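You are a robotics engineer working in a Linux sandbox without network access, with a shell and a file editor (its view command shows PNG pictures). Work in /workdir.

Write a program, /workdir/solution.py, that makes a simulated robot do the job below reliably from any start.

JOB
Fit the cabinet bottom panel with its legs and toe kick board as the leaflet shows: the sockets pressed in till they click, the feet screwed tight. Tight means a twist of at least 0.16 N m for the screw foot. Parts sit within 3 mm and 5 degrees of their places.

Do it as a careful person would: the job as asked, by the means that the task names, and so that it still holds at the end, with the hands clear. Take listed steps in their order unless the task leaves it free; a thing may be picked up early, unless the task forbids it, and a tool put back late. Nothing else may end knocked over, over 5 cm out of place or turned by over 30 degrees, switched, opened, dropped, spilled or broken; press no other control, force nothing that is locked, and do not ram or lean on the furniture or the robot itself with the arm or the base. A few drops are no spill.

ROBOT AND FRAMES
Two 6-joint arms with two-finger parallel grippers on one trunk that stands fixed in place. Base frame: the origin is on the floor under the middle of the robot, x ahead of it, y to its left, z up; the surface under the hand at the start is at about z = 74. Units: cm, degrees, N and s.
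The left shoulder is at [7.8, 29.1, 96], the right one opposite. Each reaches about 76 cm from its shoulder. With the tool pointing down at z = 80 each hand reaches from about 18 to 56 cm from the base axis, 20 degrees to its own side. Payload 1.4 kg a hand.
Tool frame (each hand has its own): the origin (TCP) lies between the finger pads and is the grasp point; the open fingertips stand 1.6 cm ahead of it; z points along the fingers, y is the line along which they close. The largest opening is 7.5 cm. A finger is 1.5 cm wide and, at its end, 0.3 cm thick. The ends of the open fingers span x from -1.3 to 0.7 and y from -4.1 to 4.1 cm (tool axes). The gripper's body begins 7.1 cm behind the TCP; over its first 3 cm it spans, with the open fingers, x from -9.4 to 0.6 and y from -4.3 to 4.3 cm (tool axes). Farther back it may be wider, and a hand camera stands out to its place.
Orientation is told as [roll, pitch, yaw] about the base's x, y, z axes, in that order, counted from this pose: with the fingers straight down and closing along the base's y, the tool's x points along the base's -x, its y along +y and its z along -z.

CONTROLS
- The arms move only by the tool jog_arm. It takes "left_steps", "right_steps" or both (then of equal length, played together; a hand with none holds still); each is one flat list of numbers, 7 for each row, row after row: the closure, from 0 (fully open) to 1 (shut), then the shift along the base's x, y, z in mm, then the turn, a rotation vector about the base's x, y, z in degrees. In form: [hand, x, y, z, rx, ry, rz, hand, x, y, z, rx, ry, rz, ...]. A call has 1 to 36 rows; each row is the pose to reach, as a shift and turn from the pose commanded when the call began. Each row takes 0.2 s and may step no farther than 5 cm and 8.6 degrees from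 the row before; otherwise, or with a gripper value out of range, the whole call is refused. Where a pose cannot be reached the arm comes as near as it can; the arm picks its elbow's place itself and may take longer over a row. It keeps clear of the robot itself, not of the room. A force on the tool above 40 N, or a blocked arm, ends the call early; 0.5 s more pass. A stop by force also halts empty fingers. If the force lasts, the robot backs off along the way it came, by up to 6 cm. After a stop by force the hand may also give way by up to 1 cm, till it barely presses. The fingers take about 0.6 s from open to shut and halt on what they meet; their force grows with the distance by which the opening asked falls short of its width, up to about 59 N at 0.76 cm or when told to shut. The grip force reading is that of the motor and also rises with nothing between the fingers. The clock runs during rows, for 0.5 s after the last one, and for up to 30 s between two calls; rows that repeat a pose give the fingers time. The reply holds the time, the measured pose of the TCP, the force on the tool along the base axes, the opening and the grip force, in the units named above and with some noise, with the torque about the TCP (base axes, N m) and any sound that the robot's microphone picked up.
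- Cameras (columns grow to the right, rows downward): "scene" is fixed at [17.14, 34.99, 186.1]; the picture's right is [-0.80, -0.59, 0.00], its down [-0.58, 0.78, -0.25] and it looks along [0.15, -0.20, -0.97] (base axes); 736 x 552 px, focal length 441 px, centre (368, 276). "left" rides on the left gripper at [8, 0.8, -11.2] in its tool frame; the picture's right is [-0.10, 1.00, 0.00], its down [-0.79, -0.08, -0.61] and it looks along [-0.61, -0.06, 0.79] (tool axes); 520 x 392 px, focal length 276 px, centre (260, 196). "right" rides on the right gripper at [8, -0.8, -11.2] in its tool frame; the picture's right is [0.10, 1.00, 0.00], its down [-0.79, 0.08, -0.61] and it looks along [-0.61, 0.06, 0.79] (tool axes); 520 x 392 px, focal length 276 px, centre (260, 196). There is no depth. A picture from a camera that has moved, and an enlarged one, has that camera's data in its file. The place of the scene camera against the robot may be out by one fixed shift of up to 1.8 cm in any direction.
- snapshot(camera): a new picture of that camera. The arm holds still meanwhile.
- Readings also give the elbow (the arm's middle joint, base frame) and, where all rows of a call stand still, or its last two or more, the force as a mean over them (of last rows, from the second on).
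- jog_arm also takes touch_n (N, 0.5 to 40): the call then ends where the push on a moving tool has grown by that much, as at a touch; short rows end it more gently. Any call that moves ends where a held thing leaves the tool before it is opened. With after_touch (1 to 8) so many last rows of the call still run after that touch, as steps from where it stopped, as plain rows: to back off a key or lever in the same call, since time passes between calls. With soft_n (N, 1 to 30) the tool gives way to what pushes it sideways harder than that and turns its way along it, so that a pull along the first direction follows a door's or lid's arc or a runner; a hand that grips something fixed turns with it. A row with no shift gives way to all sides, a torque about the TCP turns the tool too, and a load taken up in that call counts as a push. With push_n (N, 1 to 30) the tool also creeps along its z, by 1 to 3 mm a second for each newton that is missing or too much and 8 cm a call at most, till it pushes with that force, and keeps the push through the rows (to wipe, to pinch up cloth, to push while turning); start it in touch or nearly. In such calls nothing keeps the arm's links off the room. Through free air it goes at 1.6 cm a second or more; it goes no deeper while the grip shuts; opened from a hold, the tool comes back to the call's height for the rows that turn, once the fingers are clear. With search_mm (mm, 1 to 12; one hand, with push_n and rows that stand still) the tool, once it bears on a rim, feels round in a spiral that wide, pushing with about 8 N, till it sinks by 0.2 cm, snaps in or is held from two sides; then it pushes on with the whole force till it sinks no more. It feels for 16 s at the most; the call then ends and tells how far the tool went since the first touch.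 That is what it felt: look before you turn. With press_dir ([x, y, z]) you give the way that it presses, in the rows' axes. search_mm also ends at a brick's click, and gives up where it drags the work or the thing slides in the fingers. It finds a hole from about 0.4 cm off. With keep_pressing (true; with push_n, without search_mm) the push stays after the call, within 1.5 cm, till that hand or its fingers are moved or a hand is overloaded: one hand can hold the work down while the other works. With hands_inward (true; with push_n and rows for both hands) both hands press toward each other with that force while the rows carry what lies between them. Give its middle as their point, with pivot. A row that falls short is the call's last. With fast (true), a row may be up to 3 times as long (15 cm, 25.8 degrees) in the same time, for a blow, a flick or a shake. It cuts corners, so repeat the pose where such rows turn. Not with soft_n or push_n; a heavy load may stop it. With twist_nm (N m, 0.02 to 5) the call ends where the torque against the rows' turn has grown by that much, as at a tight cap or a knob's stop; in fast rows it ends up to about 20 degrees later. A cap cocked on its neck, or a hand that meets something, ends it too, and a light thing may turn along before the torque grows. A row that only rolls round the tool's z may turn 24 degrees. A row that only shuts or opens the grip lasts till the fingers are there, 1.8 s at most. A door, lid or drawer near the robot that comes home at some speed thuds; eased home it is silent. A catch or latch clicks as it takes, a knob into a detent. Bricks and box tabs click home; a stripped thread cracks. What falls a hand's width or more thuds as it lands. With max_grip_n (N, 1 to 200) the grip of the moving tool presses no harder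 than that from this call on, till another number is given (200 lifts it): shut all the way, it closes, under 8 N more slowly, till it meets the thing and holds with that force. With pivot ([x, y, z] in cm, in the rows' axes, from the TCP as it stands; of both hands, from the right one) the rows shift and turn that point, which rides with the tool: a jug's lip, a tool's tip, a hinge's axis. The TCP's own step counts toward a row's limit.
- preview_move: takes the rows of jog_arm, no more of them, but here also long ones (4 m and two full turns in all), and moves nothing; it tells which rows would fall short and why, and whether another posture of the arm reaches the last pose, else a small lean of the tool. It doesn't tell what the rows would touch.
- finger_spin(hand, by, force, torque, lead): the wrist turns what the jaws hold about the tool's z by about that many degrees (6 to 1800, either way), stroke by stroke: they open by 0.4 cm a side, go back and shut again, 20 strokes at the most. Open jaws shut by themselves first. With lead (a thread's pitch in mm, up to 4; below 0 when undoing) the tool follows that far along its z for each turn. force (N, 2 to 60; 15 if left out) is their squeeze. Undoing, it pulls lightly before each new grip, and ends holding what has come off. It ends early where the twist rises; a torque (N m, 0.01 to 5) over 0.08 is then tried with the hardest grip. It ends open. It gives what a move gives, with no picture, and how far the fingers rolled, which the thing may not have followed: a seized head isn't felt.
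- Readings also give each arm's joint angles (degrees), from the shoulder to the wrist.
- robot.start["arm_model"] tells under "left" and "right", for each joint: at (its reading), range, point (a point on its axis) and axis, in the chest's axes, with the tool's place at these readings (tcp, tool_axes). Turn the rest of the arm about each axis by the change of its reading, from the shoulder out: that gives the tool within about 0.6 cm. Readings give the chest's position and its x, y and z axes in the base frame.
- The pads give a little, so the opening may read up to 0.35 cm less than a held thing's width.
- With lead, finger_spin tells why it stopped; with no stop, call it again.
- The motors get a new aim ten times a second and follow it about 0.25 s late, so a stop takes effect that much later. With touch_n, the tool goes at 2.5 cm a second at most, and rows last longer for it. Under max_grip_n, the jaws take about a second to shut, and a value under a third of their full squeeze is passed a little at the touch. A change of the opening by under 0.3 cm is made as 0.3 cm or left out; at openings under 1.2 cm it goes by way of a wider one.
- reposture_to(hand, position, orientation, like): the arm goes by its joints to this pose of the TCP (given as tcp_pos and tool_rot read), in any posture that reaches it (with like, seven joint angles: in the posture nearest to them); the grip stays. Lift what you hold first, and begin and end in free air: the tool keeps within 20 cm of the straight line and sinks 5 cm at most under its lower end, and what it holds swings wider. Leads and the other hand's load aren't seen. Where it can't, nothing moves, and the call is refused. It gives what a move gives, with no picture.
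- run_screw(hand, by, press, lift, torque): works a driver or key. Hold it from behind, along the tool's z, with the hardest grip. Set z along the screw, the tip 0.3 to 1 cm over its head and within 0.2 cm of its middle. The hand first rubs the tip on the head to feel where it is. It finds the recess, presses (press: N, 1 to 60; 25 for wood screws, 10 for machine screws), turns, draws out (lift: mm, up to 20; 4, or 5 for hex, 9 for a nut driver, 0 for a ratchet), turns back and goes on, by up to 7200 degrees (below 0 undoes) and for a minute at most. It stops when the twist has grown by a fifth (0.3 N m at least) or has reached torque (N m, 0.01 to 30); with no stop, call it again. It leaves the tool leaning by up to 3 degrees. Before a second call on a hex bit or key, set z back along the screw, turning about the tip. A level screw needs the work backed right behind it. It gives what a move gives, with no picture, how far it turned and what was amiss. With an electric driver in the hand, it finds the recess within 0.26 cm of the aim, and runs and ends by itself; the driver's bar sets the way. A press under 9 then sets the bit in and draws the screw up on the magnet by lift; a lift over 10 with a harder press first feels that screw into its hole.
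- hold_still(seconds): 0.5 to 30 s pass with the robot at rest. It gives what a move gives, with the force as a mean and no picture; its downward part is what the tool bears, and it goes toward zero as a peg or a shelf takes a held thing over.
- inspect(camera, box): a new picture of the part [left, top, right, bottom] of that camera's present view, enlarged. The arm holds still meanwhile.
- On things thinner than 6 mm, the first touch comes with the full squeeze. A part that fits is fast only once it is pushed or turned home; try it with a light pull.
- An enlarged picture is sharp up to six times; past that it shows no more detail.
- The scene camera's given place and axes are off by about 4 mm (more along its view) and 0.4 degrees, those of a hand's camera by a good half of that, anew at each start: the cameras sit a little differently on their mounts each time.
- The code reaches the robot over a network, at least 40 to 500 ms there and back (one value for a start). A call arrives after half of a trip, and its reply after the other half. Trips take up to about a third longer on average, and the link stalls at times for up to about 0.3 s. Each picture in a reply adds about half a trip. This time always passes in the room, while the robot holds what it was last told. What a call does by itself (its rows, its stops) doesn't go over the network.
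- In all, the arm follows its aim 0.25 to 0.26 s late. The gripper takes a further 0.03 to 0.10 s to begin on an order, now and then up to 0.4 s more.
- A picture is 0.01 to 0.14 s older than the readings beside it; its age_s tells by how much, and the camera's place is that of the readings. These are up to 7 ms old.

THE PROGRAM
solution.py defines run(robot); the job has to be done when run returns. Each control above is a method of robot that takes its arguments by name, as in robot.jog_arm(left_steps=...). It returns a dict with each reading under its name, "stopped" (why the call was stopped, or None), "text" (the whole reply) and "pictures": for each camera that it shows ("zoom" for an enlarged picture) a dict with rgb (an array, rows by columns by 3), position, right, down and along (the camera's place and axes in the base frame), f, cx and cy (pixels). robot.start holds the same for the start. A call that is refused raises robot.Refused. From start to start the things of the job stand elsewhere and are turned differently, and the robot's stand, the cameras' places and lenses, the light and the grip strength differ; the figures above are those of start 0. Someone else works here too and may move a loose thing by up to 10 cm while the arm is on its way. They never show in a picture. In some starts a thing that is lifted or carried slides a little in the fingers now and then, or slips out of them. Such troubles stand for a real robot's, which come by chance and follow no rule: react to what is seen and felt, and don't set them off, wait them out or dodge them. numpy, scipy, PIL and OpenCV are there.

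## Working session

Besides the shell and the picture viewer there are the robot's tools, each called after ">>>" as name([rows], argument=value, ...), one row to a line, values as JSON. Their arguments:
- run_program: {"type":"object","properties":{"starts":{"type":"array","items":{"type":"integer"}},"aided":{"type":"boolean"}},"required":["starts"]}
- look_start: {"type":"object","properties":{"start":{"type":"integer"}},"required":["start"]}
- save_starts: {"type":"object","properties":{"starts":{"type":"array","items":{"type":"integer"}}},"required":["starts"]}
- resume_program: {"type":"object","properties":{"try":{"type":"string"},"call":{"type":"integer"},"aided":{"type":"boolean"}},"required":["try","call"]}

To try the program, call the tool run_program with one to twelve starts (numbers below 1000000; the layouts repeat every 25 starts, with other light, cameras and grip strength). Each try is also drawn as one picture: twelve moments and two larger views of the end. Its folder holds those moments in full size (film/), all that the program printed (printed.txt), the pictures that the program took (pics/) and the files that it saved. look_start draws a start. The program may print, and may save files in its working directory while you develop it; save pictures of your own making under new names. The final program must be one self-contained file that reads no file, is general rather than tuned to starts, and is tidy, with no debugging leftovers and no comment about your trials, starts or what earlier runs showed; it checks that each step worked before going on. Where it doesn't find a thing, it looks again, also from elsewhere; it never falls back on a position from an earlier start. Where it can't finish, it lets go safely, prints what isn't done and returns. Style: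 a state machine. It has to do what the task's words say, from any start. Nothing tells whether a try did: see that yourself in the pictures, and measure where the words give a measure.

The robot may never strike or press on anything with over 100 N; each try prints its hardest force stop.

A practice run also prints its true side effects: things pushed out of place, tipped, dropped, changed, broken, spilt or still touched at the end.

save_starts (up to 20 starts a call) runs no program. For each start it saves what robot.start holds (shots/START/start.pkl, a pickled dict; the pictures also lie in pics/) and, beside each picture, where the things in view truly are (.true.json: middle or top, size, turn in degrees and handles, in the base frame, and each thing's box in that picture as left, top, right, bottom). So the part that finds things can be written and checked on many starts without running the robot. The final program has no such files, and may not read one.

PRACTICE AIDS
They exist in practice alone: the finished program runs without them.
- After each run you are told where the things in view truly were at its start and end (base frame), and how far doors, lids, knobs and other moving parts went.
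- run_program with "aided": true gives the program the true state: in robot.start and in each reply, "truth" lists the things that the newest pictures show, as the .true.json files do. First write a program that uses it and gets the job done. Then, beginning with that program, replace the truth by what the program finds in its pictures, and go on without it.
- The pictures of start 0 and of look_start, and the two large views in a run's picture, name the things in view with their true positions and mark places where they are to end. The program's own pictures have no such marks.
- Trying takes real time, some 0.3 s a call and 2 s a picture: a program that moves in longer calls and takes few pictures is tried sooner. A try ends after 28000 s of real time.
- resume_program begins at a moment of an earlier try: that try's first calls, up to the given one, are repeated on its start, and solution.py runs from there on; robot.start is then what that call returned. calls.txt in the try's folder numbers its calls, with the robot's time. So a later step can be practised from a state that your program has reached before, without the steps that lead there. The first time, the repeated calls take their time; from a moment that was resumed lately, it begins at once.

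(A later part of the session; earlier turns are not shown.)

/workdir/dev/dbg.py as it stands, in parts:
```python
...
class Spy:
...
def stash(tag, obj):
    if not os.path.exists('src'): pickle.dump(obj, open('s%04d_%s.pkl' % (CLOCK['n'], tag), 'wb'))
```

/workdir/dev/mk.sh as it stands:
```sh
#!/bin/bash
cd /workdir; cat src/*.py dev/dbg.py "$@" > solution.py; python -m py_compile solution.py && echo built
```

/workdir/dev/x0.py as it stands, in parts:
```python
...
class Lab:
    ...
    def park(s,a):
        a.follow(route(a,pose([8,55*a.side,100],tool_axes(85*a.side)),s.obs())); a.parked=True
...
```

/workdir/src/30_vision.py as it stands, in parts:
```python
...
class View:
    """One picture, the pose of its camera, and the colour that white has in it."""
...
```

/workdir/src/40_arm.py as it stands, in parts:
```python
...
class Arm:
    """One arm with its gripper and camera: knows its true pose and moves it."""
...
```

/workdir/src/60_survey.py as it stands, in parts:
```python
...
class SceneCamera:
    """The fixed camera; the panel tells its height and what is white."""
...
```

```bash
cd /workdir; cat > dev/x4.py <<'E'
def run(robot):
    robot=Spy(robot); arms=[Arm(robot,n) for n in('left','right')]
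    for a in arms: a.park()
    D={}; r=robot.snapshot(camera='scene'); D['wide']=r['pictures']['scene']; D['truth']=T=r['truth']; D['joints']=[a.joints for a in arms]
    cam=SceneCamera(robot); cam.wide=View(D['wide']); D['zooms']=[]
    size=np.array([736,552]); half=size/2/2.6
    for u in (0,.5,1):
        for v in (0,.5,1):
            m=half+np.array([u,v])*(size-2*half); box=[int(round(e)) for e in np.r_[m-half,m+half]]
            r=robot.inspect(camera='scene',box=box); D['zooms'].append((box,r['pictures']['zoom'])); T+=[t for t in r['truth'] if t['centre'] not in [x['centre'] for x in T]]
    stash('D',D)
E
dev/mk.sh dev/x4.py
```

```text
built
```

>>> run_program(starts=[25,26,27,28,29,30,31,32,33,34], aided=true)

```text
start 25: the program ran to its end; ended at 6 s after 12 calls; force stops 0; side effects: none; picture: runs/017_start25/film.png
truly, at the start (base frame, cm): plinth leg middle [61.2, -25.3, 75.5], turned -103.0 degrees; plinth leg middle [44.9, -41.0, 77.8], turned -90.0 degrees; plinth leg middle [49.2, -25.9, 77.8], turned 164.0 degrees; plinth leg middle [58.3, -17.6, 77.8], turned -141.0 degrees; kick clip middle [25.0, 14.7, 74.8], turned 0.0 degrees; kick clip middle [29.9, 39.4, 74.8], turned 22.0 degrees; toe kick board middle [41.9, -31.5, 79.4], turned 2.0 degrees; leg socket middle [61.0, 40.8, 75.8], turned 59.0 degrees; screw foot middle [22.8, -8.8, 75.6], turned 156.0 degrees; leg socket middle [39.6, 54.9, 75.8], turned -149.0 degrees; screw foot middle [23.4, -17.0, 75.6], turned 172.0 degrees; leg socket middle [60.1, 50.1, 75.8], turned -74.0 degrees; screw foot middle [57.4, 13.9, 75.6], turned 21.0 degrees; leg socket middle [50.0, 32.7, 76.6], turned -90.0 degrees; screw foot middle [36.1, -20.2, 75.8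], turned -90.0 degrees; leg holder middle [40.0, -16.2, 74.9], turned -90.0 degrees
truly, at the end (base frame, cm): plinth leg middle [61.2, -25.3, 75.5], turned -103.0 degrees; plinth leg middle [44.9, -41.0, 77.8], turned -90.0 degrees; plinth leg middle [49.2, -25.9, 77.8], turned 164.0 degrees; plinth leg middle [58.3, -17.6, 77.8], turned -141.0 degrees; kick clip middle [25.0, 14.7, 74.8], turned 0.0 degrees; kick clip middle [29.9, 39.4, 74.8], turned 22.0 degrees; toe kick board middle [41.9, -31.5, 79.4], turned 2.0 degrees; leg socket middle [61.0, 40.8, 75.8], turned 59.0 degrees; screw foot middle [22.8, -8.8, 75.6], turned 156.0 degrees; leg socket middle [39.6, 54.9, 75.8], turned -149.0 degrees; screw foot middle [23.4, -17.0, 75.6], turned 172.0 degrees; leg socket middle [60.1, 50.1, 75.8], turned -74.0 degrees; screw foot middle [57.4, 13.9, 75.6], turned 21.0 degrees; leg socket middle [50.0, 32.7, 76.6], turned -90.0 degrees; screw foot middle [36.1, -20.2, 75.8], turned -90.0 degrees

start 26: the program ran to its end; ended at 5 s after 12 calls; force stops 0; side effects: none; picture: runs/017_start26/film.png
truly, at the start (base frame, cm): plinth leg middle [28.5, -19.3, 77.8], turned -179.0 degrees; plinth leg middle [66.7, -11.4, 77.8], turned -33.0 degrees; plinth leg middle [68.7, -26.5, 77.8], turned 138.0 degrees; plinth leg middle [64.3, -1.4, 77.8], turned 92.0 degrees; kick clip middle [36.6, 26.0, 74.8], turned 129.0 degrees; kick clip middle [56.1, 44.5, 74.8], turned -174.0 degrees; toe kick board middle [48.0, -37.5, 79.4], turned -15.0 degrees; leg socket middle [64.7, 37.1, 75.8], turned 55.0 degrees; screw foot middle [28.7, -4.3, 75.6], turned 25.0 degrees; leg socket middle [32.4, 34.4, 75.8], turned -25.0 degrees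; screw foot middle [28.7, 3.1, 75.6], turned -178.0 degrees; leg socket middle [43.1, 43.7, 75.8], turned -96.0 degrees; screw foot middle [41.1, -17.2, 75.8], turned -90.0 degrees; leg socket middle [53.6, 26.0, 76.6], turned -91.0 degrees; screw foot middle [41.1, -25.2, 75.8], turned -90.0 degrees; leg holder middle [45.0, -21.2, 74.9], turned -90.0 degrees
truly, at the end (base frame, cm): plinth leg middle [28.5, -19.3, 77.8], turned -179.0 degrees; plinth leg middle [66.7, -11.4, 77.8], turned -33.0 degrees; plinth leg middle [68.7, -26.5, 77.8], turned 138.0 degrees; plinth leg middle [64.3, -1.4, 77.8], turned 92.0 degrees; kick clip middle [36.6, 26.0, 74.8], turned 129.0 degrees; kick clip middle [56.1, 44.5, 74.8], turned -174.0 degrees; toe kick board middle [48.0, -37.5, 79.4], turned -15.0 degrees; leg socket middle [64.7, 37.1, 75.8], turned 55.0 degrees; screw foot middle [28.7, -4.3, 75.6], turned 25.0 degrees; leg socket middle [32.4, 34.4, 75.8], turned -25.0 degrees; screw foot middle [28.7, 3.1, 75.6], turned -178.0 degrees; leg socket middle [43.1, 43.7, 75.8], turned -96.0 degrees; screw foot middle [41.1, -17.2, 75.8], turned -90.0 degrees; leg socket middle [53.6, 26.0, 76.6], turned -91.0 degrees; screw foot middle [41.1, -25.2, 75.8], turned -90.0 degrees

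start 27: the program ran to its end; ended at 11 s after 12 calls; force stops 0; side effects: none; picture: runs/017_start27/film.png
truly, at the start (base frame, cm): plinth leg middle [66.1, 8.5, 77.8], turned -127.0 degrees; plinth leg middle [67.1, -2.1, 77.8], turned -43.0 degrees; plinth leg middle [68.2, -18.0, 77.8], turned 53.0 degrees; plinth leg middle [70.0, -25.9, 75.5], turned -95.0 degrees; kick clip middle [40.4, 53.8, 74.8], turned -107.0 degrees; kick clip middle [38.0, 40.4, 74.8], turned 179.0 degrees; toe kick board middle [55.5, -30.6, 79.4], turned 2.0 degrees; leg socket middle [52.3, 39.3, 76.6], turned -86.0 degrees; screw foot middle [33.1, -4.7, 75.6], turned -110.0 degrees; leg socket middle [52.8, 30.7, 76.6], turned -86.0 degrees; screw foot middle [37.0, -21.0, 75.8], turned -94.0 degrees; leg socket middle [36.7, 31.2, 75.8], turned 84.0 degrees; screw foot middle [33.4, -13.3, 75.7], turned -114.0 degrees; leg socket middle [59.3, 50.1, 75.8], turned -12.0 degrees; screw foot middle [44.8, -21.5, 75.8], turned -94.0 degrees; leg holder middle [48.9, -17.7, 74.9], turned -94.0 degrees
truly, at the end (base frame, cm): plinth leg middle [66.1, 8.5, 77.8], turned -127.0 degrees; plinth leg middle [67.1, -2.1, 77.8], turned -43.0 degrees; plinth leg middle [68.2, -18.0, 77.8], turned 53.0 degrees; plinth leg middle [70.0, -25.9, 75.5], turned -95.0 degrees; kick clip middle [40.4, 53.8, 74.8], turned -107.0 degrees; kick clip middle [38.0, 40.4, 74.8], turned 179.0 degrees; toe kick board middle [55.5, -30.6, 79.4], turned 2.0 degrees; leg socket middle [52.3, 39.3, 76.6], turned -86.0 degrees; screw foot middle [33.1, -4.7, 75.6], turned -110.0 degrees; leg socket middle [52.8, 30.7, 76.6], turned -86.0 degrees; screw foot middle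 [37.0, -21.0, 75.8], turned -94.0 degrees; leg socket middle [36.7, 31.2, 75.8], turned 84.0 degrees; screw foot middle [33.4, -13.3, 75.7], turned -114.0 degrees; leg socket middle [59.3, 50.1, 75.8], turned -12.0 degrees; screw foot middle [44.8, -21.5, 75.8], turned -94.0 degrees

start 28: the program ran to its end; ended at 5 s after 12 calls; force stops 0; side effects: none; picture: runs/017_start28/film.png
truly, at the start (base frame, cm): plinth leg middle [61.3, -6.7, 77.8], turned -5.0 degrees; plinth leg middle [27.2, -19.5, 77.8], turned 73.0 degrees; plinth leg middle [48.1, -32.6, 75.9], turned 42.0 degrees; plinth leg middle [62.2, -33.4, 75.5], turned 38.0 degrees; kick clip middle [36.5, 40.2, 74.8], turned -39.0 degrees; kick clip middle [34.3, 26.5, 74.8], turned 15.0 degrees; toe kick board middle [45.6, -47.2, 78.8], turned -14.0 degrees; leg socket middle [47.1, 36.1, 76.6], turned -88.0 degrees; screw foot middle [29.5, -5.7, 75.6], turned -96.0 degrees; leg socket middle [57.9, 45.3, 75.8], turned -100.0 degrees; screw foot middle [31.1, -33.1, 75.6], turned -154.0 degrees; leg socket middle [45.5, 47.9, 75.8], turned 100.0 degrees; screw foot middle [41.1, -17.2, 75.8], turned -90.0 degrees; leg socket middle [65.7, 39.0, 75.8], turned -70.0 degrees; screw foot middle [41.1, -25.2, 75.8], turned -90.0 degrees; leg holder middle [45.0, -21.2, 74.9], turned -90.0 degrees
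truly, at the end (base frame, cm): plinth leg middle [61.3, -6.7, 77.8], turned -5.0 degrees; plinth leg middle [27.2, -19.5, 77.8], turned 73.0 degrees; plinth leg middle [48.1, -32.6, 75.9], turned 42.0 degrees; plinth leg middle [62.2, -33.4, 75.5], turned 38.0 degrees; kick clip middle [36.5, 40.2, 74.8], turned -39.0 degrees; kick clip middle [34.3, 26.5, 74.8], turned 15.0 degrees; toe kick board middle [45.6, -47.2, 78.8], turned -14.0 degrees; leg socket middle [47.1, 36.1, 76.6], turned -88.0 degrees; screw foot middle [29.5, -5.7, 75.6], turned -96.0 degrees; leg socket middle [57.9, 45.3, 75.8], turned -100.0 degrees; screw foot middle [31.1, -33.1, 75.6], turned -154.0 degrees; leg socket middle [45.5, 47.9, 75.8], turned 100.0 degrees; screw foot middle [41.1, -17.2, 75.8], turned -90.0 degrees; leg socket middle [65.7, 39.0, 75.8], turned -70.0 degrees; screw foot middle [41.1, -25.2, 75.8], turned -90.0 degrees

start 29: the program ran to its end; ended at 8 s after 12 calls; force stops 0; side effects: none; picture: runs/017_start29/film.png
truly, at the start (base frame, cm): plinth leg middle [55.9, 8.9, 77.8], turned 35.0 degrees; plinth leg middle [57.6, 15.2, 77.8], turned -169.0 degrees; plinth leg middle [56.6, 2.7, 77.8], turned -109.0 degrees; plinth leg middle [22.6, 12.5, 77.8], turned 62.0 degrees; kick clip middle [30.3, 53.0, 74.8], turned -49.0 degrees; kick clip middle [33.1, 44.2, 74.8], turned -135.0 degrees; toe kick board middle [38.7, -24.8, 79.4], turned 5.0 degrees; leg socket middle [23.8, 37.1, 75.8], turned -114.0 degrees; screw foot middle [29.9, -4.9, 75.8], turned -89.0 degrees; leg socket middle [58.8, 63.1, 75.8], turned -79.0 degrees; screw foot middle [23.1, -10.5, 75.6], turned 96.0 degrees; leg socket middle [36.5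, 65.6, 75.8], turned -95.0 degrees; screw foot middle [58.3, -11.6, 75.6], turned -7.0 degrees; leg socket middle [56.7, 28.7, 75.8], turned -75.0 degrees; screw foot middle [37.9, -12.7, 75.8], turned -89.0 degrees; board holder middle [38.8, -25.9, 75.2], turned -175.0 degrees
truly, at the end (base frame, cm): plinth leg middle [55.9, 8.9, 77.8], turned 35.0 degrees; plinth leg middle [57.6, 15.2, 77.8], turned -169.0 degrees; plinth leg middle [56.6, 2.7, 77.8], turned -109.0 degrees; plinth leg middle [22.6, 12.5, 77.8], turned 62.0 degrees; kick clip middle [30.3, 53.0, 74.8], turned -49.0 degrees; kick clip middle [33.1, 44.2, 74.8], turned -135.0 degrees; toe kick board middle [38.7, -24.8, 79.4], turned 5.0 degrees; leg socket middle [23.8, 37.1, 75.8], turned -114.0 degrees; screw foot middle [29.9, -4.9, 75.8], turned -89.0 degrees; leg socket middle [58.8, 63.1, 75.8], turned -79.0 degrees; screw foot middle [23.1, -10.5, 75.6], turned 96.0 degrees; leg socket middle [36.5, 65.6, 75.8], turned -95.0 degrees; screw foot middle [58.3, -11.6, 75.6], turned -7.0 degrees; leg socket middle [56.7, 28.7, 75.8], turned -75.0 degrees; screw foot middle [37.9, -12.7, 75.8], turned -89.0 degrees

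start 30: the program ran to its end; ended at 4 s after 12 calls; force stops 0; side effects: none; picture: runs/017_start30/film.png
truly, at the start (base frame, cm): plinth leg middle [52.8, -46.0, 77.8], turned 118.0 degrees; plinth leg middle [66.1, -24.5, 77.8], turned 84.0 degrees; plinth leg middle [34.5, -23.5, 77.8], turned -106.0 degrees; plinth leg middle [69.1, -6.7, 77.8], turned 157.0 degrees; kick clip middle [67.7, 19.6, 74.8], turned 139.0 degrees; kick clip middle [34.9, 12.7, 74.8], turned -23.0 degrees; toe kick board middle [58.0, -53.5, 79.4], turned 8.0 degrees; leg socket middle [50.6, 21.2, 76.6], turned -92.0 degrees; screw foot middle [32.5, -29.4, 75.6], turned -4.0 degrees; leg socket middle [50.2, 12.6, 76.6], turned -92.0 degrees; screw foot middle [38.3, -40.2, 75.8], turned -90.0 degrees; leg socket middle [38.9, 24.3, 75.8], turned 95.0 degrees; screw foot middle [34.1, -16.9, 75.6], turned -83.0 degrees; leg socket middle [68.2, 0.4, 75.8], turned 1.0 degrees; screw foot middle [71.2, -38.0, 75.6], turned 87.0 degrees; leg holder middle [50.0, -36.2, 74.9], turned -90.0 degrees
truly, at the end (base frame, cm): plinth leg middle [52.8, -46.0, 77.8], turned 118.0 degrees; plinth leg middle [66.1, -24.5, 77.8], turned 84.0 degrees; plinth leg middle [34.5, -23.5, 77.8], turned -106.0 degrees; plinth leg middle [69.1, -6.7, 77.8], turned 157.0 degrees; kick clip middle [67.7, 19.6, 74.8], turned 139.0 degrees; kick clip middle [34.9, 12.7, 74.8], turned -23.0 degrees; toe kick board middle [58.0, -53.5, 79.4], turned 8.0 degrees; leg socket middle [50.6, 21.2, 76.6], turned -92.0 degrees; screw foot middle [32.5, -29.4, 75.6], turned -4.0 degrees; leg socket middle [50.2, 12.6, 76.6], turned -92.0 degrees; screw foot middle [38.3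, -40.2, 75.8], turned -90.0 degrees; leg socket middle [38.9, 24.3, 75.8], turned 95.0 degrees; screw foot middle [34.1, -16.9, 75.6], turned -83.0 degrees; leg socket middle [68.2, 0.4, 75.8], turned 1.0 degrees; screw foot middle [71.2, -38.0, 75.6], turned 87.0 degrees

start 31: the program ran to its end; ended at 5 s after 12 calls; force stops 0; side effects: none; picture: runs/017_start31/film.png
truly, at the start (base frame, cm): plinth leg middle [66.0, 11.6, 77.8], turned -117.0 degrees; plinth leg middle [53.9, -15.2, 78.0], turned -90.0 degrees; plinth leg middle [68.7, 1.8, 77.8], turned -23.0 degrees; plinth leg middle [70.0, -11.1, 77.8], turned -80.0 degrees; kick clip middle [51.5, 56.6, 74.8], turned 87.0 degrees; kick clip middle [33.6, 25.1, 74.8], turned -143.0 degrees; toe kick board middle [53.5, -39.7, 78.8], turned -169.0 degrees; leg socket middle [75.6, 41.2, 75.8], turned -117.0 degrees; screw foot middle [38.3, -7.2, 75.8], turned -90.0 degrees; leg socket middle [51.6, 37.5, 76.6], turned -92.0 degrees; screw foot middle [32.6, -17.1, 75.6], turned -27.0 degrees; leg socket middle [36.0, 34.7, 75.8], turned -101.0 degrees; screw foot middle [46.1, -7.2, 75.8], turned -90.0 degrees; leg socket middle [42.2, 45.5, 75.8], turned 156.0 degrees; screw foot middle [64.5, -26.9, 75.6], turned -73.0 degrees; leg holder middle [50.0, -11.2, 74.9], turned -90.0 degrees
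truly, at the end (base frame, cm): plinth leg middle [66.0, 11.6, 77.8], turned -117.0 degrees; plinth leg middle [53.9, -15.2, 78.0], turned -90.0 degrees; plinth leg middle [68.7, 1.8, 77.8], turned -23.0 degrees; plinth leg middle [70.0, -11.1, 77.8], turned -80.0 degrees; kick clip middle [51.5, 56.6, 74.8], turned 87.0 degrees; kick clip middle [33.6, 25.1, 74.8], turned -143.0 degrees; toe kick board middle [53.5, -39.7, 78.8], turned -169.0 degrees; leg socket middle [75.6, 41.2, 75.8], turned -117.0 degrees; screw foot middle [38.3, -7.2, 75.8], turned -90.0 degrees; leg socket middle [51.6, 37.5, 76.6], turned -92.0 degrees; screw foot middle [32.6, -17.1, 75.6], turned -27.0 degrees; leg socket middle [36.0, 34.7, 75.8], turned -101.0 degrees; screw foot middle [46.1, -7.2, 75.8], turned -90.0 degrees; leg socket middle [42.2, 45.5, 75.8], turned 156.0 degrees; screw foot middle [64.5, -26.9, 75.6], turned -73.0 degrees

start 32: the program ran to its end; ended at 5 s after 12 calls; force stops 0; side effects: none; picture: runs/017_start32/film.png
truly, at the start (base frame, cm): plinth leg middle [39.6, -25.3, 75.5], turned 93.0 degrees; plinth leg middle [57.2, 8.3, 77.8], turned -27.0 degrees; plinth leg middle [59.4, -25.0, 75.5], turned 45.0 degrees; plinth leg middle [58.1, -4.7, 77.8], turned -142.0 degrees; kick clip middle [22.5, 41.8, 74.8], turned -1.0 degrees; kick clip middle [29.6, 33.7, 74.8], turned -170.0 degrees; toe kick board middle [38.9, -31.8, 79.4], turned 0.0 degrees; leg socket middle [43.0, 55.4, 75.8], turned 126.0 degrees; screw foot middle [24.3, -12.9, 75.7], turned -62.0 degrees; leg socket middle [64.0, 44.3, 75.8], turned -112.0 degrees; screw foot middle [41.9, -42.4, 75.6], turned -111.0 degrees; leg socket middle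 [58.4, 35.8, 75.8], turned -50.0 degrees; screw foot middle [36.1, -12.2, 75.8], turned -90.0 degrees; leg socket middle [23.7, 19.7, 75.8], turned -136.0 degrees; screw foot middle [36.1, -20.2, 75.8], turned -90.0 degrees; leg holder middle [40.0, -16.2, 74.9], turned -90.0 degrees
truly, at the end (base frame, cm): plinth leg middle [39.6, -25.3, 75.5], turned 93.0 degrees; plinth leg middle [57.2, 8.3, 77.8], turned -27.0 degrees; plinth leg middle [59.4, -25.0, 75.5], turned 45.0 degrees; plinth leg middle [58.1, -4.7, 77.8], turned -142.0 degrees; kick clip middle [22.5, 41.8, 74.8], turned -1.0 degrees; kick clip middle [29.6, 33.7, 74.8], turned -170.0 degrees; toe kick board middle [38.9, -31.8, 79.4], turned 0.0 degrees; leg socket middle [43.0, 55.4, 75.8], turned 126.0 degrees; screw foot middle [24.3, -12.9, 75.7], turned -62.0 degrees; leg socket middle [64.0, 44.3, 75.8], turned -112.0 degrees; screw foot middle [41.9, -42.4, 75.6], turned -111.0 degrees; leg socket middle [58.4, 35.8, 75.8], turned -50.0 degrees; screw foot middle [36.1, -12.2, 75.8], turned -90.0 degrees; leg socket middle [23.7, 19.7, 75.8], turned -136.0 degrees; screw foot middle [36.1, -20.2, 75.8], turned -90.0 degrees; board holder middle [38.9, -32.8, 75.2], turned 180.0 degrees

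start 33: the program ran to its end; ended at 12 s after 12 calls; force stops 0; side effects: none; picture: runs/017_start33/film.png
truly, at the start (base frame, cm): plinth leg middle [66.2, 0.9, 77.8], turned -130.0 degrees; plinth leg middle [29.3, 22.3, 77.8], turned 29.0 degrees; plinth leg middle [59.8, -4.7, 77.8], turned -14.0 degrees; plinth leg middle [63.9, 7.7, 77.8], turned -163.0 degrees; kick clip middle [32.8, 49.1, 74.8], turned -72.0 degrees; kick clip middle [35.2, 63.3, 74.8], turned 81.0 degrees; toe kick board middle [42.7, -23.4, 79.4], turned -9.0 degrees; leg socket middle [56.0, 60.9, 75.8], turned 175.0 degrees; screw foot middle [30.1, -3.5, 75.8], turned -90.0 degrees; leg socket middle [47.0, 41.3, 76.6], turned -88.0 degrees; screw foot middle [30.2, -11.5, 75.8], turned -90.0 degrees; leg socket middle [54.8, 50.1, 76.6], turned -88.0 degrees; screw foot middle [28.7, 4.3, 75.6], turned -84.0 degrees; leg socket middle [62.5, 30.7, 75.8], turned 136.0 degrees; screw foot middle [38.0, -11.4, 75.8], turned -90.0 degrees; leg holder middle [41.8, -7.4, 74.9], turned -90.0 degrees
truly, at the end (base frame, cm): plinth leg middle [66.2, 0.9, 77.8], turned -130.0 degrees; plinth leg middle [29.3, 22.3, 77.8], turned 29.0 degrees; plinth leg middle [59.8, -4.7, 77.8], turned -14.0 degrees; plinth leg middle [63.9, 7.7, 77.8], turned -163.0 degrees; kick clip middle [32.8, 49.1, 74.8], turned -72.0 degrees; kick clip middle [35.2, 63.3, 74.8], turned 81.0 degrees; toe kick board middle [42.7, -23.4, 79.4], turned -9.0 degrees; leg socket middle [56.0, 60.9, 75.8], turned 175.0 degrees; leg socket middle [47.0, 41.3, 76.6], turned -88.0 degrees; screw foot middle [30.2, -11.5, 75.8], turned -90.0 degrees; leg socket middle [54.8, 50.1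, 76.6], turned -88.0 degrees; leg socket middle [62.5, 30.7, 75.8], turned 136.0 degrees

start 34: the program ran to its end; ended at 7 s after 12 calls; force stops 0; side effects: none; picture: runs/017_start34/film.png
truly, at the start (base frame, cm): plinth leg middle [57.8, -0.4, 77.8], turned 69.0 degrees; plinth leg middle [61.7, -17.7, 77.8], turned -42.0 degrees; plinth leg middle [36.0, -42.7, 77.8], turned -33.0 degrees; plinth leg middle [59.0, -10.2, 77.8], turned 22.0 degrees; kick clip middle [27.7, 41.8, 74.8], turned -104.0 degrees; kick clip middle [23.5, 33.6, 74.8], turned -127.0 degrees; toe kick board middle [37.7, -31.4, 79.4], turned -6.0 degrees; leg socket middle [49.4, 51.1, 75.8], turned 75.0 degrees; screw foot middle [24.5, -4.0, 75.6], turned 4.0 degrees; leg socket middle [22.7, 17.2, 75.8], turned -133.0 degrees; screw foot middle [20.5, -17.4, 75.6], turned 56.0 degrees; leg socket middle [51.2, 40.5, 76.6], turned -94.0 degrees; screw foot middle [36.1, -12.2, 75.8], turned -90.0 degrees; leg socket middle [30.5, 50.9, 75.8], turned -176.0 degrees; screw foot middle [36.1, -20.2, 75.8], turned -90.0 degrees; leg holder middle [40.0, -16.2, 74.9], turned -90.0 degrees
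truly, at the end (base frame, cm): plinth leg middle [57.8, -0.4, 77.8], turned 69.0 degrees; plinth leg middle [61.7, -17.7, 77.8], turned -42.0 degrees; plinth leg middle [36.0, -42.7, 77.8], turned -33.0 degrees; plinth leg middle [59.0, -10.2, 77.8], turned 22.0 degrees; kick clip middle [27.7, 41.8, 74.8], turned -104.0 degrees; kick clip middle [23.5, 33.6, 74.8], turned -127.0 degrees; toe kick board middle [37.7, -31.4, 79.4], turned -6.0 degrees; leg socket middle [49.4, 51.1, 75.8], turned 75.0 degrees; screw foot middle [24.5, -4.0, 75.6], turned 4.0 degrees; leg socket middle [22.7, 17.2, 75.8], turned -133.0 degrees; screw foot middle [20.5, -17.4, 75.6], turned 56.0 degrees; leg socket middle [51.2, 40.5, 76.6], turned -94.0 degrees; screw foot middle [36.1, -12.2, 75.8], turned -90.0 degrees; leg socket middle [30.5, 50.9, 75.8], turned -176.0 degrees; screw foot middle [36.1, -20.2, 75.8], turned -90.0 degrees
```

```bash
ls /workdir/runs | tail -11
```

```text
016_start3
017_start25
017_start26
017_start27
017_start28
017_start29
017_start30
017_start31
017_start32
017_start33
017_start34
```

```bash
cd /workdir && ls -la . src dev runs | head -120 && wc -l src/*.py dev/*.py
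```

```text
.:
total 96
drwxr-xr-x 10 agent agent  4096 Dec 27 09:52 .
drwxr-xr-x 22 root  root   4096 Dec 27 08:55 ..
drwxr-xr-x  2 agent agent  4096 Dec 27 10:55 __pycache__
drwxr-xr-x  2 agent agent  4096 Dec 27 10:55 dev
drwxr-xr-x  2 agent agent  4096 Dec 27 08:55 pics
drwxr-xr-x 37 agent agent  4096 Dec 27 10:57 runs
drwxr-xr-x 22 agent agent  4096 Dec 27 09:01 shots
-rw-r--r--  1 agent agent 53605 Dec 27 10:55 solution.py
drwxr-xr-x  2 agent agent  4096 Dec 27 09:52 src
drwxr-xr-x  3 agent agent  4096 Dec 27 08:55 start0
drwxr-xr-x  2 agent agent  4096 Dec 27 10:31 tmp

dev:
total 120
drwxr-xr-x  2 agent agent 4096 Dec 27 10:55 .
drwxr-xr-x 10 agent agent 4096 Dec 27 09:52 ..
-rw-r--r--  1 agent agent 5628 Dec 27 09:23 base0.py
-rw-r--r--  1 agent agent 3441 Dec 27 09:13 cal1.py
-rw-r--r--  1 agent agent 1987 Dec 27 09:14 cal2.py
-rw-r--r--  1 agent agent 1954 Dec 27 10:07 dbg.py
-rw-r--r--  1 agent agent 3459 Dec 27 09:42 dims.py
-rw-r--r--  1 agent agent 1159 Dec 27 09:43 dims2.py
-rw-r--r--  1 agent agent 1749 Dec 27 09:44 dims3.py
-rw-r--r--  1 agent agent  889 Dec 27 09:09 e1.py
-rw-r--r--  1 agent agent 1614 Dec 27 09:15 e2.py
-rw-r--r--  1 agent agent 1872 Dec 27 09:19 e3.py
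-rw-r--r--  1 agent agent 1165 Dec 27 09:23 e4.py
-rw-r--r--  1 agent agent  718 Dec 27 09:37 e5.py
-rw-r--r--  1 agent agent  962 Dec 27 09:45 fing.py
-rw-r--r--  1 agent agent  692 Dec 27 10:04 fr.py
-rw-r--r--  1 agent agent  553 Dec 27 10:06 fr2.py
-rw-r--r--  1 agent agent  829 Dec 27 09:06 kin0.py
-rw-r--r--  1 agent agent 1586 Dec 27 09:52 lib.py
-rw-r--r--  1 agent agent 1572 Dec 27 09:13 m_panel.py
-rwxr-xr-x  1 agent agent  116 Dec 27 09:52 mk.sh
-rw-r--r--  1 agent agent  800 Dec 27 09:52 t1.py
-rw-r--r--  1 agent agent  442 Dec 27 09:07 t_ik.py
-rw-r--r--  1 agent agent 6372 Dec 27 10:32 x0.py
-rw-r--r--  1 agent agent 2514 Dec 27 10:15 x1.py
-rw-r--r--  1 agent agent 1255 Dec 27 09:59 x2.py
-rw-r--r--  1 agent agent 2461 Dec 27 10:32 x3.py
-rw-r--r--  1 agent agent  707 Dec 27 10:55 x4.py

runs:
total 148
drwxr-xr-x 37 agent agent 4096 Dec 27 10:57 .
drwxr-xr-x 10 agent agent 4096 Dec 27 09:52 ..
drwxr-xr-x  3 agent agent 4096 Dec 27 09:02 002_start1
drwxr-xr-x  4 agent agent 4096 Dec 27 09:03 003_start1
drwxr-xr-x  4 agent agent 4096 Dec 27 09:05 004_start1
drwxr-xr-x  4 agent agent 4096 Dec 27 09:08 005_start0
drwxr-xr-x  4 agent agent 4096 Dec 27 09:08 005_start1
drwxr-xr-x  4 agent agent 4096 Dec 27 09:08 005_start16
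drwxr-xr-x  4 agent agent 4096 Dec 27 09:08 005_start6
drwxr-xr-x  4 agent agent 4096 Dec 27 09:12 006_start0
drwxr-xr-x  4 agent agent 4096 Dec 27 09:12 006_start1
drwxr-xr-x  4 agent agent 4096 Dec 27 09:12 006_start6
drwxr-xr-x  4 agent agent 4096 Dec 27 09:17 007_start0
drwxr-xr-x  4 agent agent 4096 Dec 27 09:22 008_start0
drwxr-xr-x  4 agent agent 4096 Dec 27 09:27 009_start1
drwxr-xr-x  4 agent agent 4096 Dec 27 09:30 010_start1
drwxr-xr-x  4 agent agent 4096 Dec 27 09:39 011_start0
drwxr-xr-x  4 agent agent 4096 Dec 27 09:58 012_start0
drwxr-xr-x  4 agent agent 4096 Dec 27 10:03 013_start4
drwxr-xr-x  4 agent agent 4096 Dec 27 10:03 013_start5
drwxr-xr-x  4 agent agent 4096 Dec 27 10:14 014_start0
drwxr-xr-x  4 agent agent 4096 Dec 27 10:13 014_start1
drwxr-xr-x  4 agent agent 4096 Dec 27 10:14 014_start3
drwxr-xr-x  4 agent agent 4096 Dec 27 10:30 015_start0
drwxr-xr-x  4 agent agent 4096 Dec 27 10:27 015_start1
drwxr-xr-x  4 agent agent 4096 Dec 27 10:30 015_start3
drwxr-xr-x  4 agent agent 4096 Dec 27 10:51 016_start3
drwxr-xr-x  4 agent agent 4096 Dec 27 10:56 017_start25
drwxr-xr-x  4 agent agent 4096 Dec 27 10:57 017_start26
drwxr-xr-x  4 agent agent 4096 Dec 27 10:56 017_start27
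drwxr-xr-x  4 agent agent 4096 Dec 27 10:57 017_start28
drwxr-xr-x  4 agent agent 4096 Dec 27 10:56 017_start29
drwxr-xr-x  4 agent agent 4096 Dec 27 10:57 017_start30
drwxr-xr-x  4 agent agent 4096 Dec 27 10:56 017_start31
drwxr-xr-x  4 agent agent 4096 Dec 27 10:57 017_start32
drwxr-xr-x  4 agent agent 4096 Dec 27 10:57 017_start33
drwxr-xr-x  4 agent agent 4096 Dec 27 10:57 017_start34

src:
total 76
drwxr-xr-x  2 agent agent  4096 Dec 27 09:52 .
drwxr-xr-x 10 agent agent  4096 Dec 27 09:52 ..
-rw-r--r--  1 agent agent   481 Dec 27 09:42 00_head.py
-rw-r--r--  1 agent agent  2060 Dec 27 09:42 10_geometry.py
-rw-r--r--  1 agent agent  4708 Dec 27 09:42 20_shapes.py
-rw-r--r--  1 agent agent  4639 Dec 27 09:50 25_parts.py
-rw-r--r--  1 agent agent  9825 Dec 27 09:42 30_vision.py
-rw-r--r--  1 agent agent 10748 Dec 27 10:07 40_arm.py
-rw-r--r--  1 agent agent 10914 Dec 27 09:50 50_plan.py
-rw-r--r--  1 agent agent  7569 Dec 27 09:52 60_survey.py
   17 src/00_head.py
   76 src/10_geometry.py
   94 src/20_shapes.py
   66 src/25_parts.py
  176 src/30_vision.py
  210 src/40_arm.py
  202 src/50_plan.py
  136 src/60_survey.py
  112 dev/base0.py
   60 dev/cal1.py
   31 dev/cal2.py
   40 dev/dbg.py
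   42 dev/dims.py
   15 dev/dims2.py
   29 dev/dims3.py
   24 dev/e1.py
   30 dev/e2.py
   33 dev/e3.py
   18 dev/e4.py
   16 dev/e5.py
   15 dev/fing.py
   11 dev/fr.py
   10 dev/fr2.py
   20 dev/kin0.py
   27 dev/lib.py
   26 dev/m_panel.py
    9 dev/t1.py
   10 dev/t_ik.py
   85 dev/x0.py
   39 dev/x1.py
   19 dev/x2.py
   31 dev/x3.py
   11 dev/x4.py
 1740 total
```

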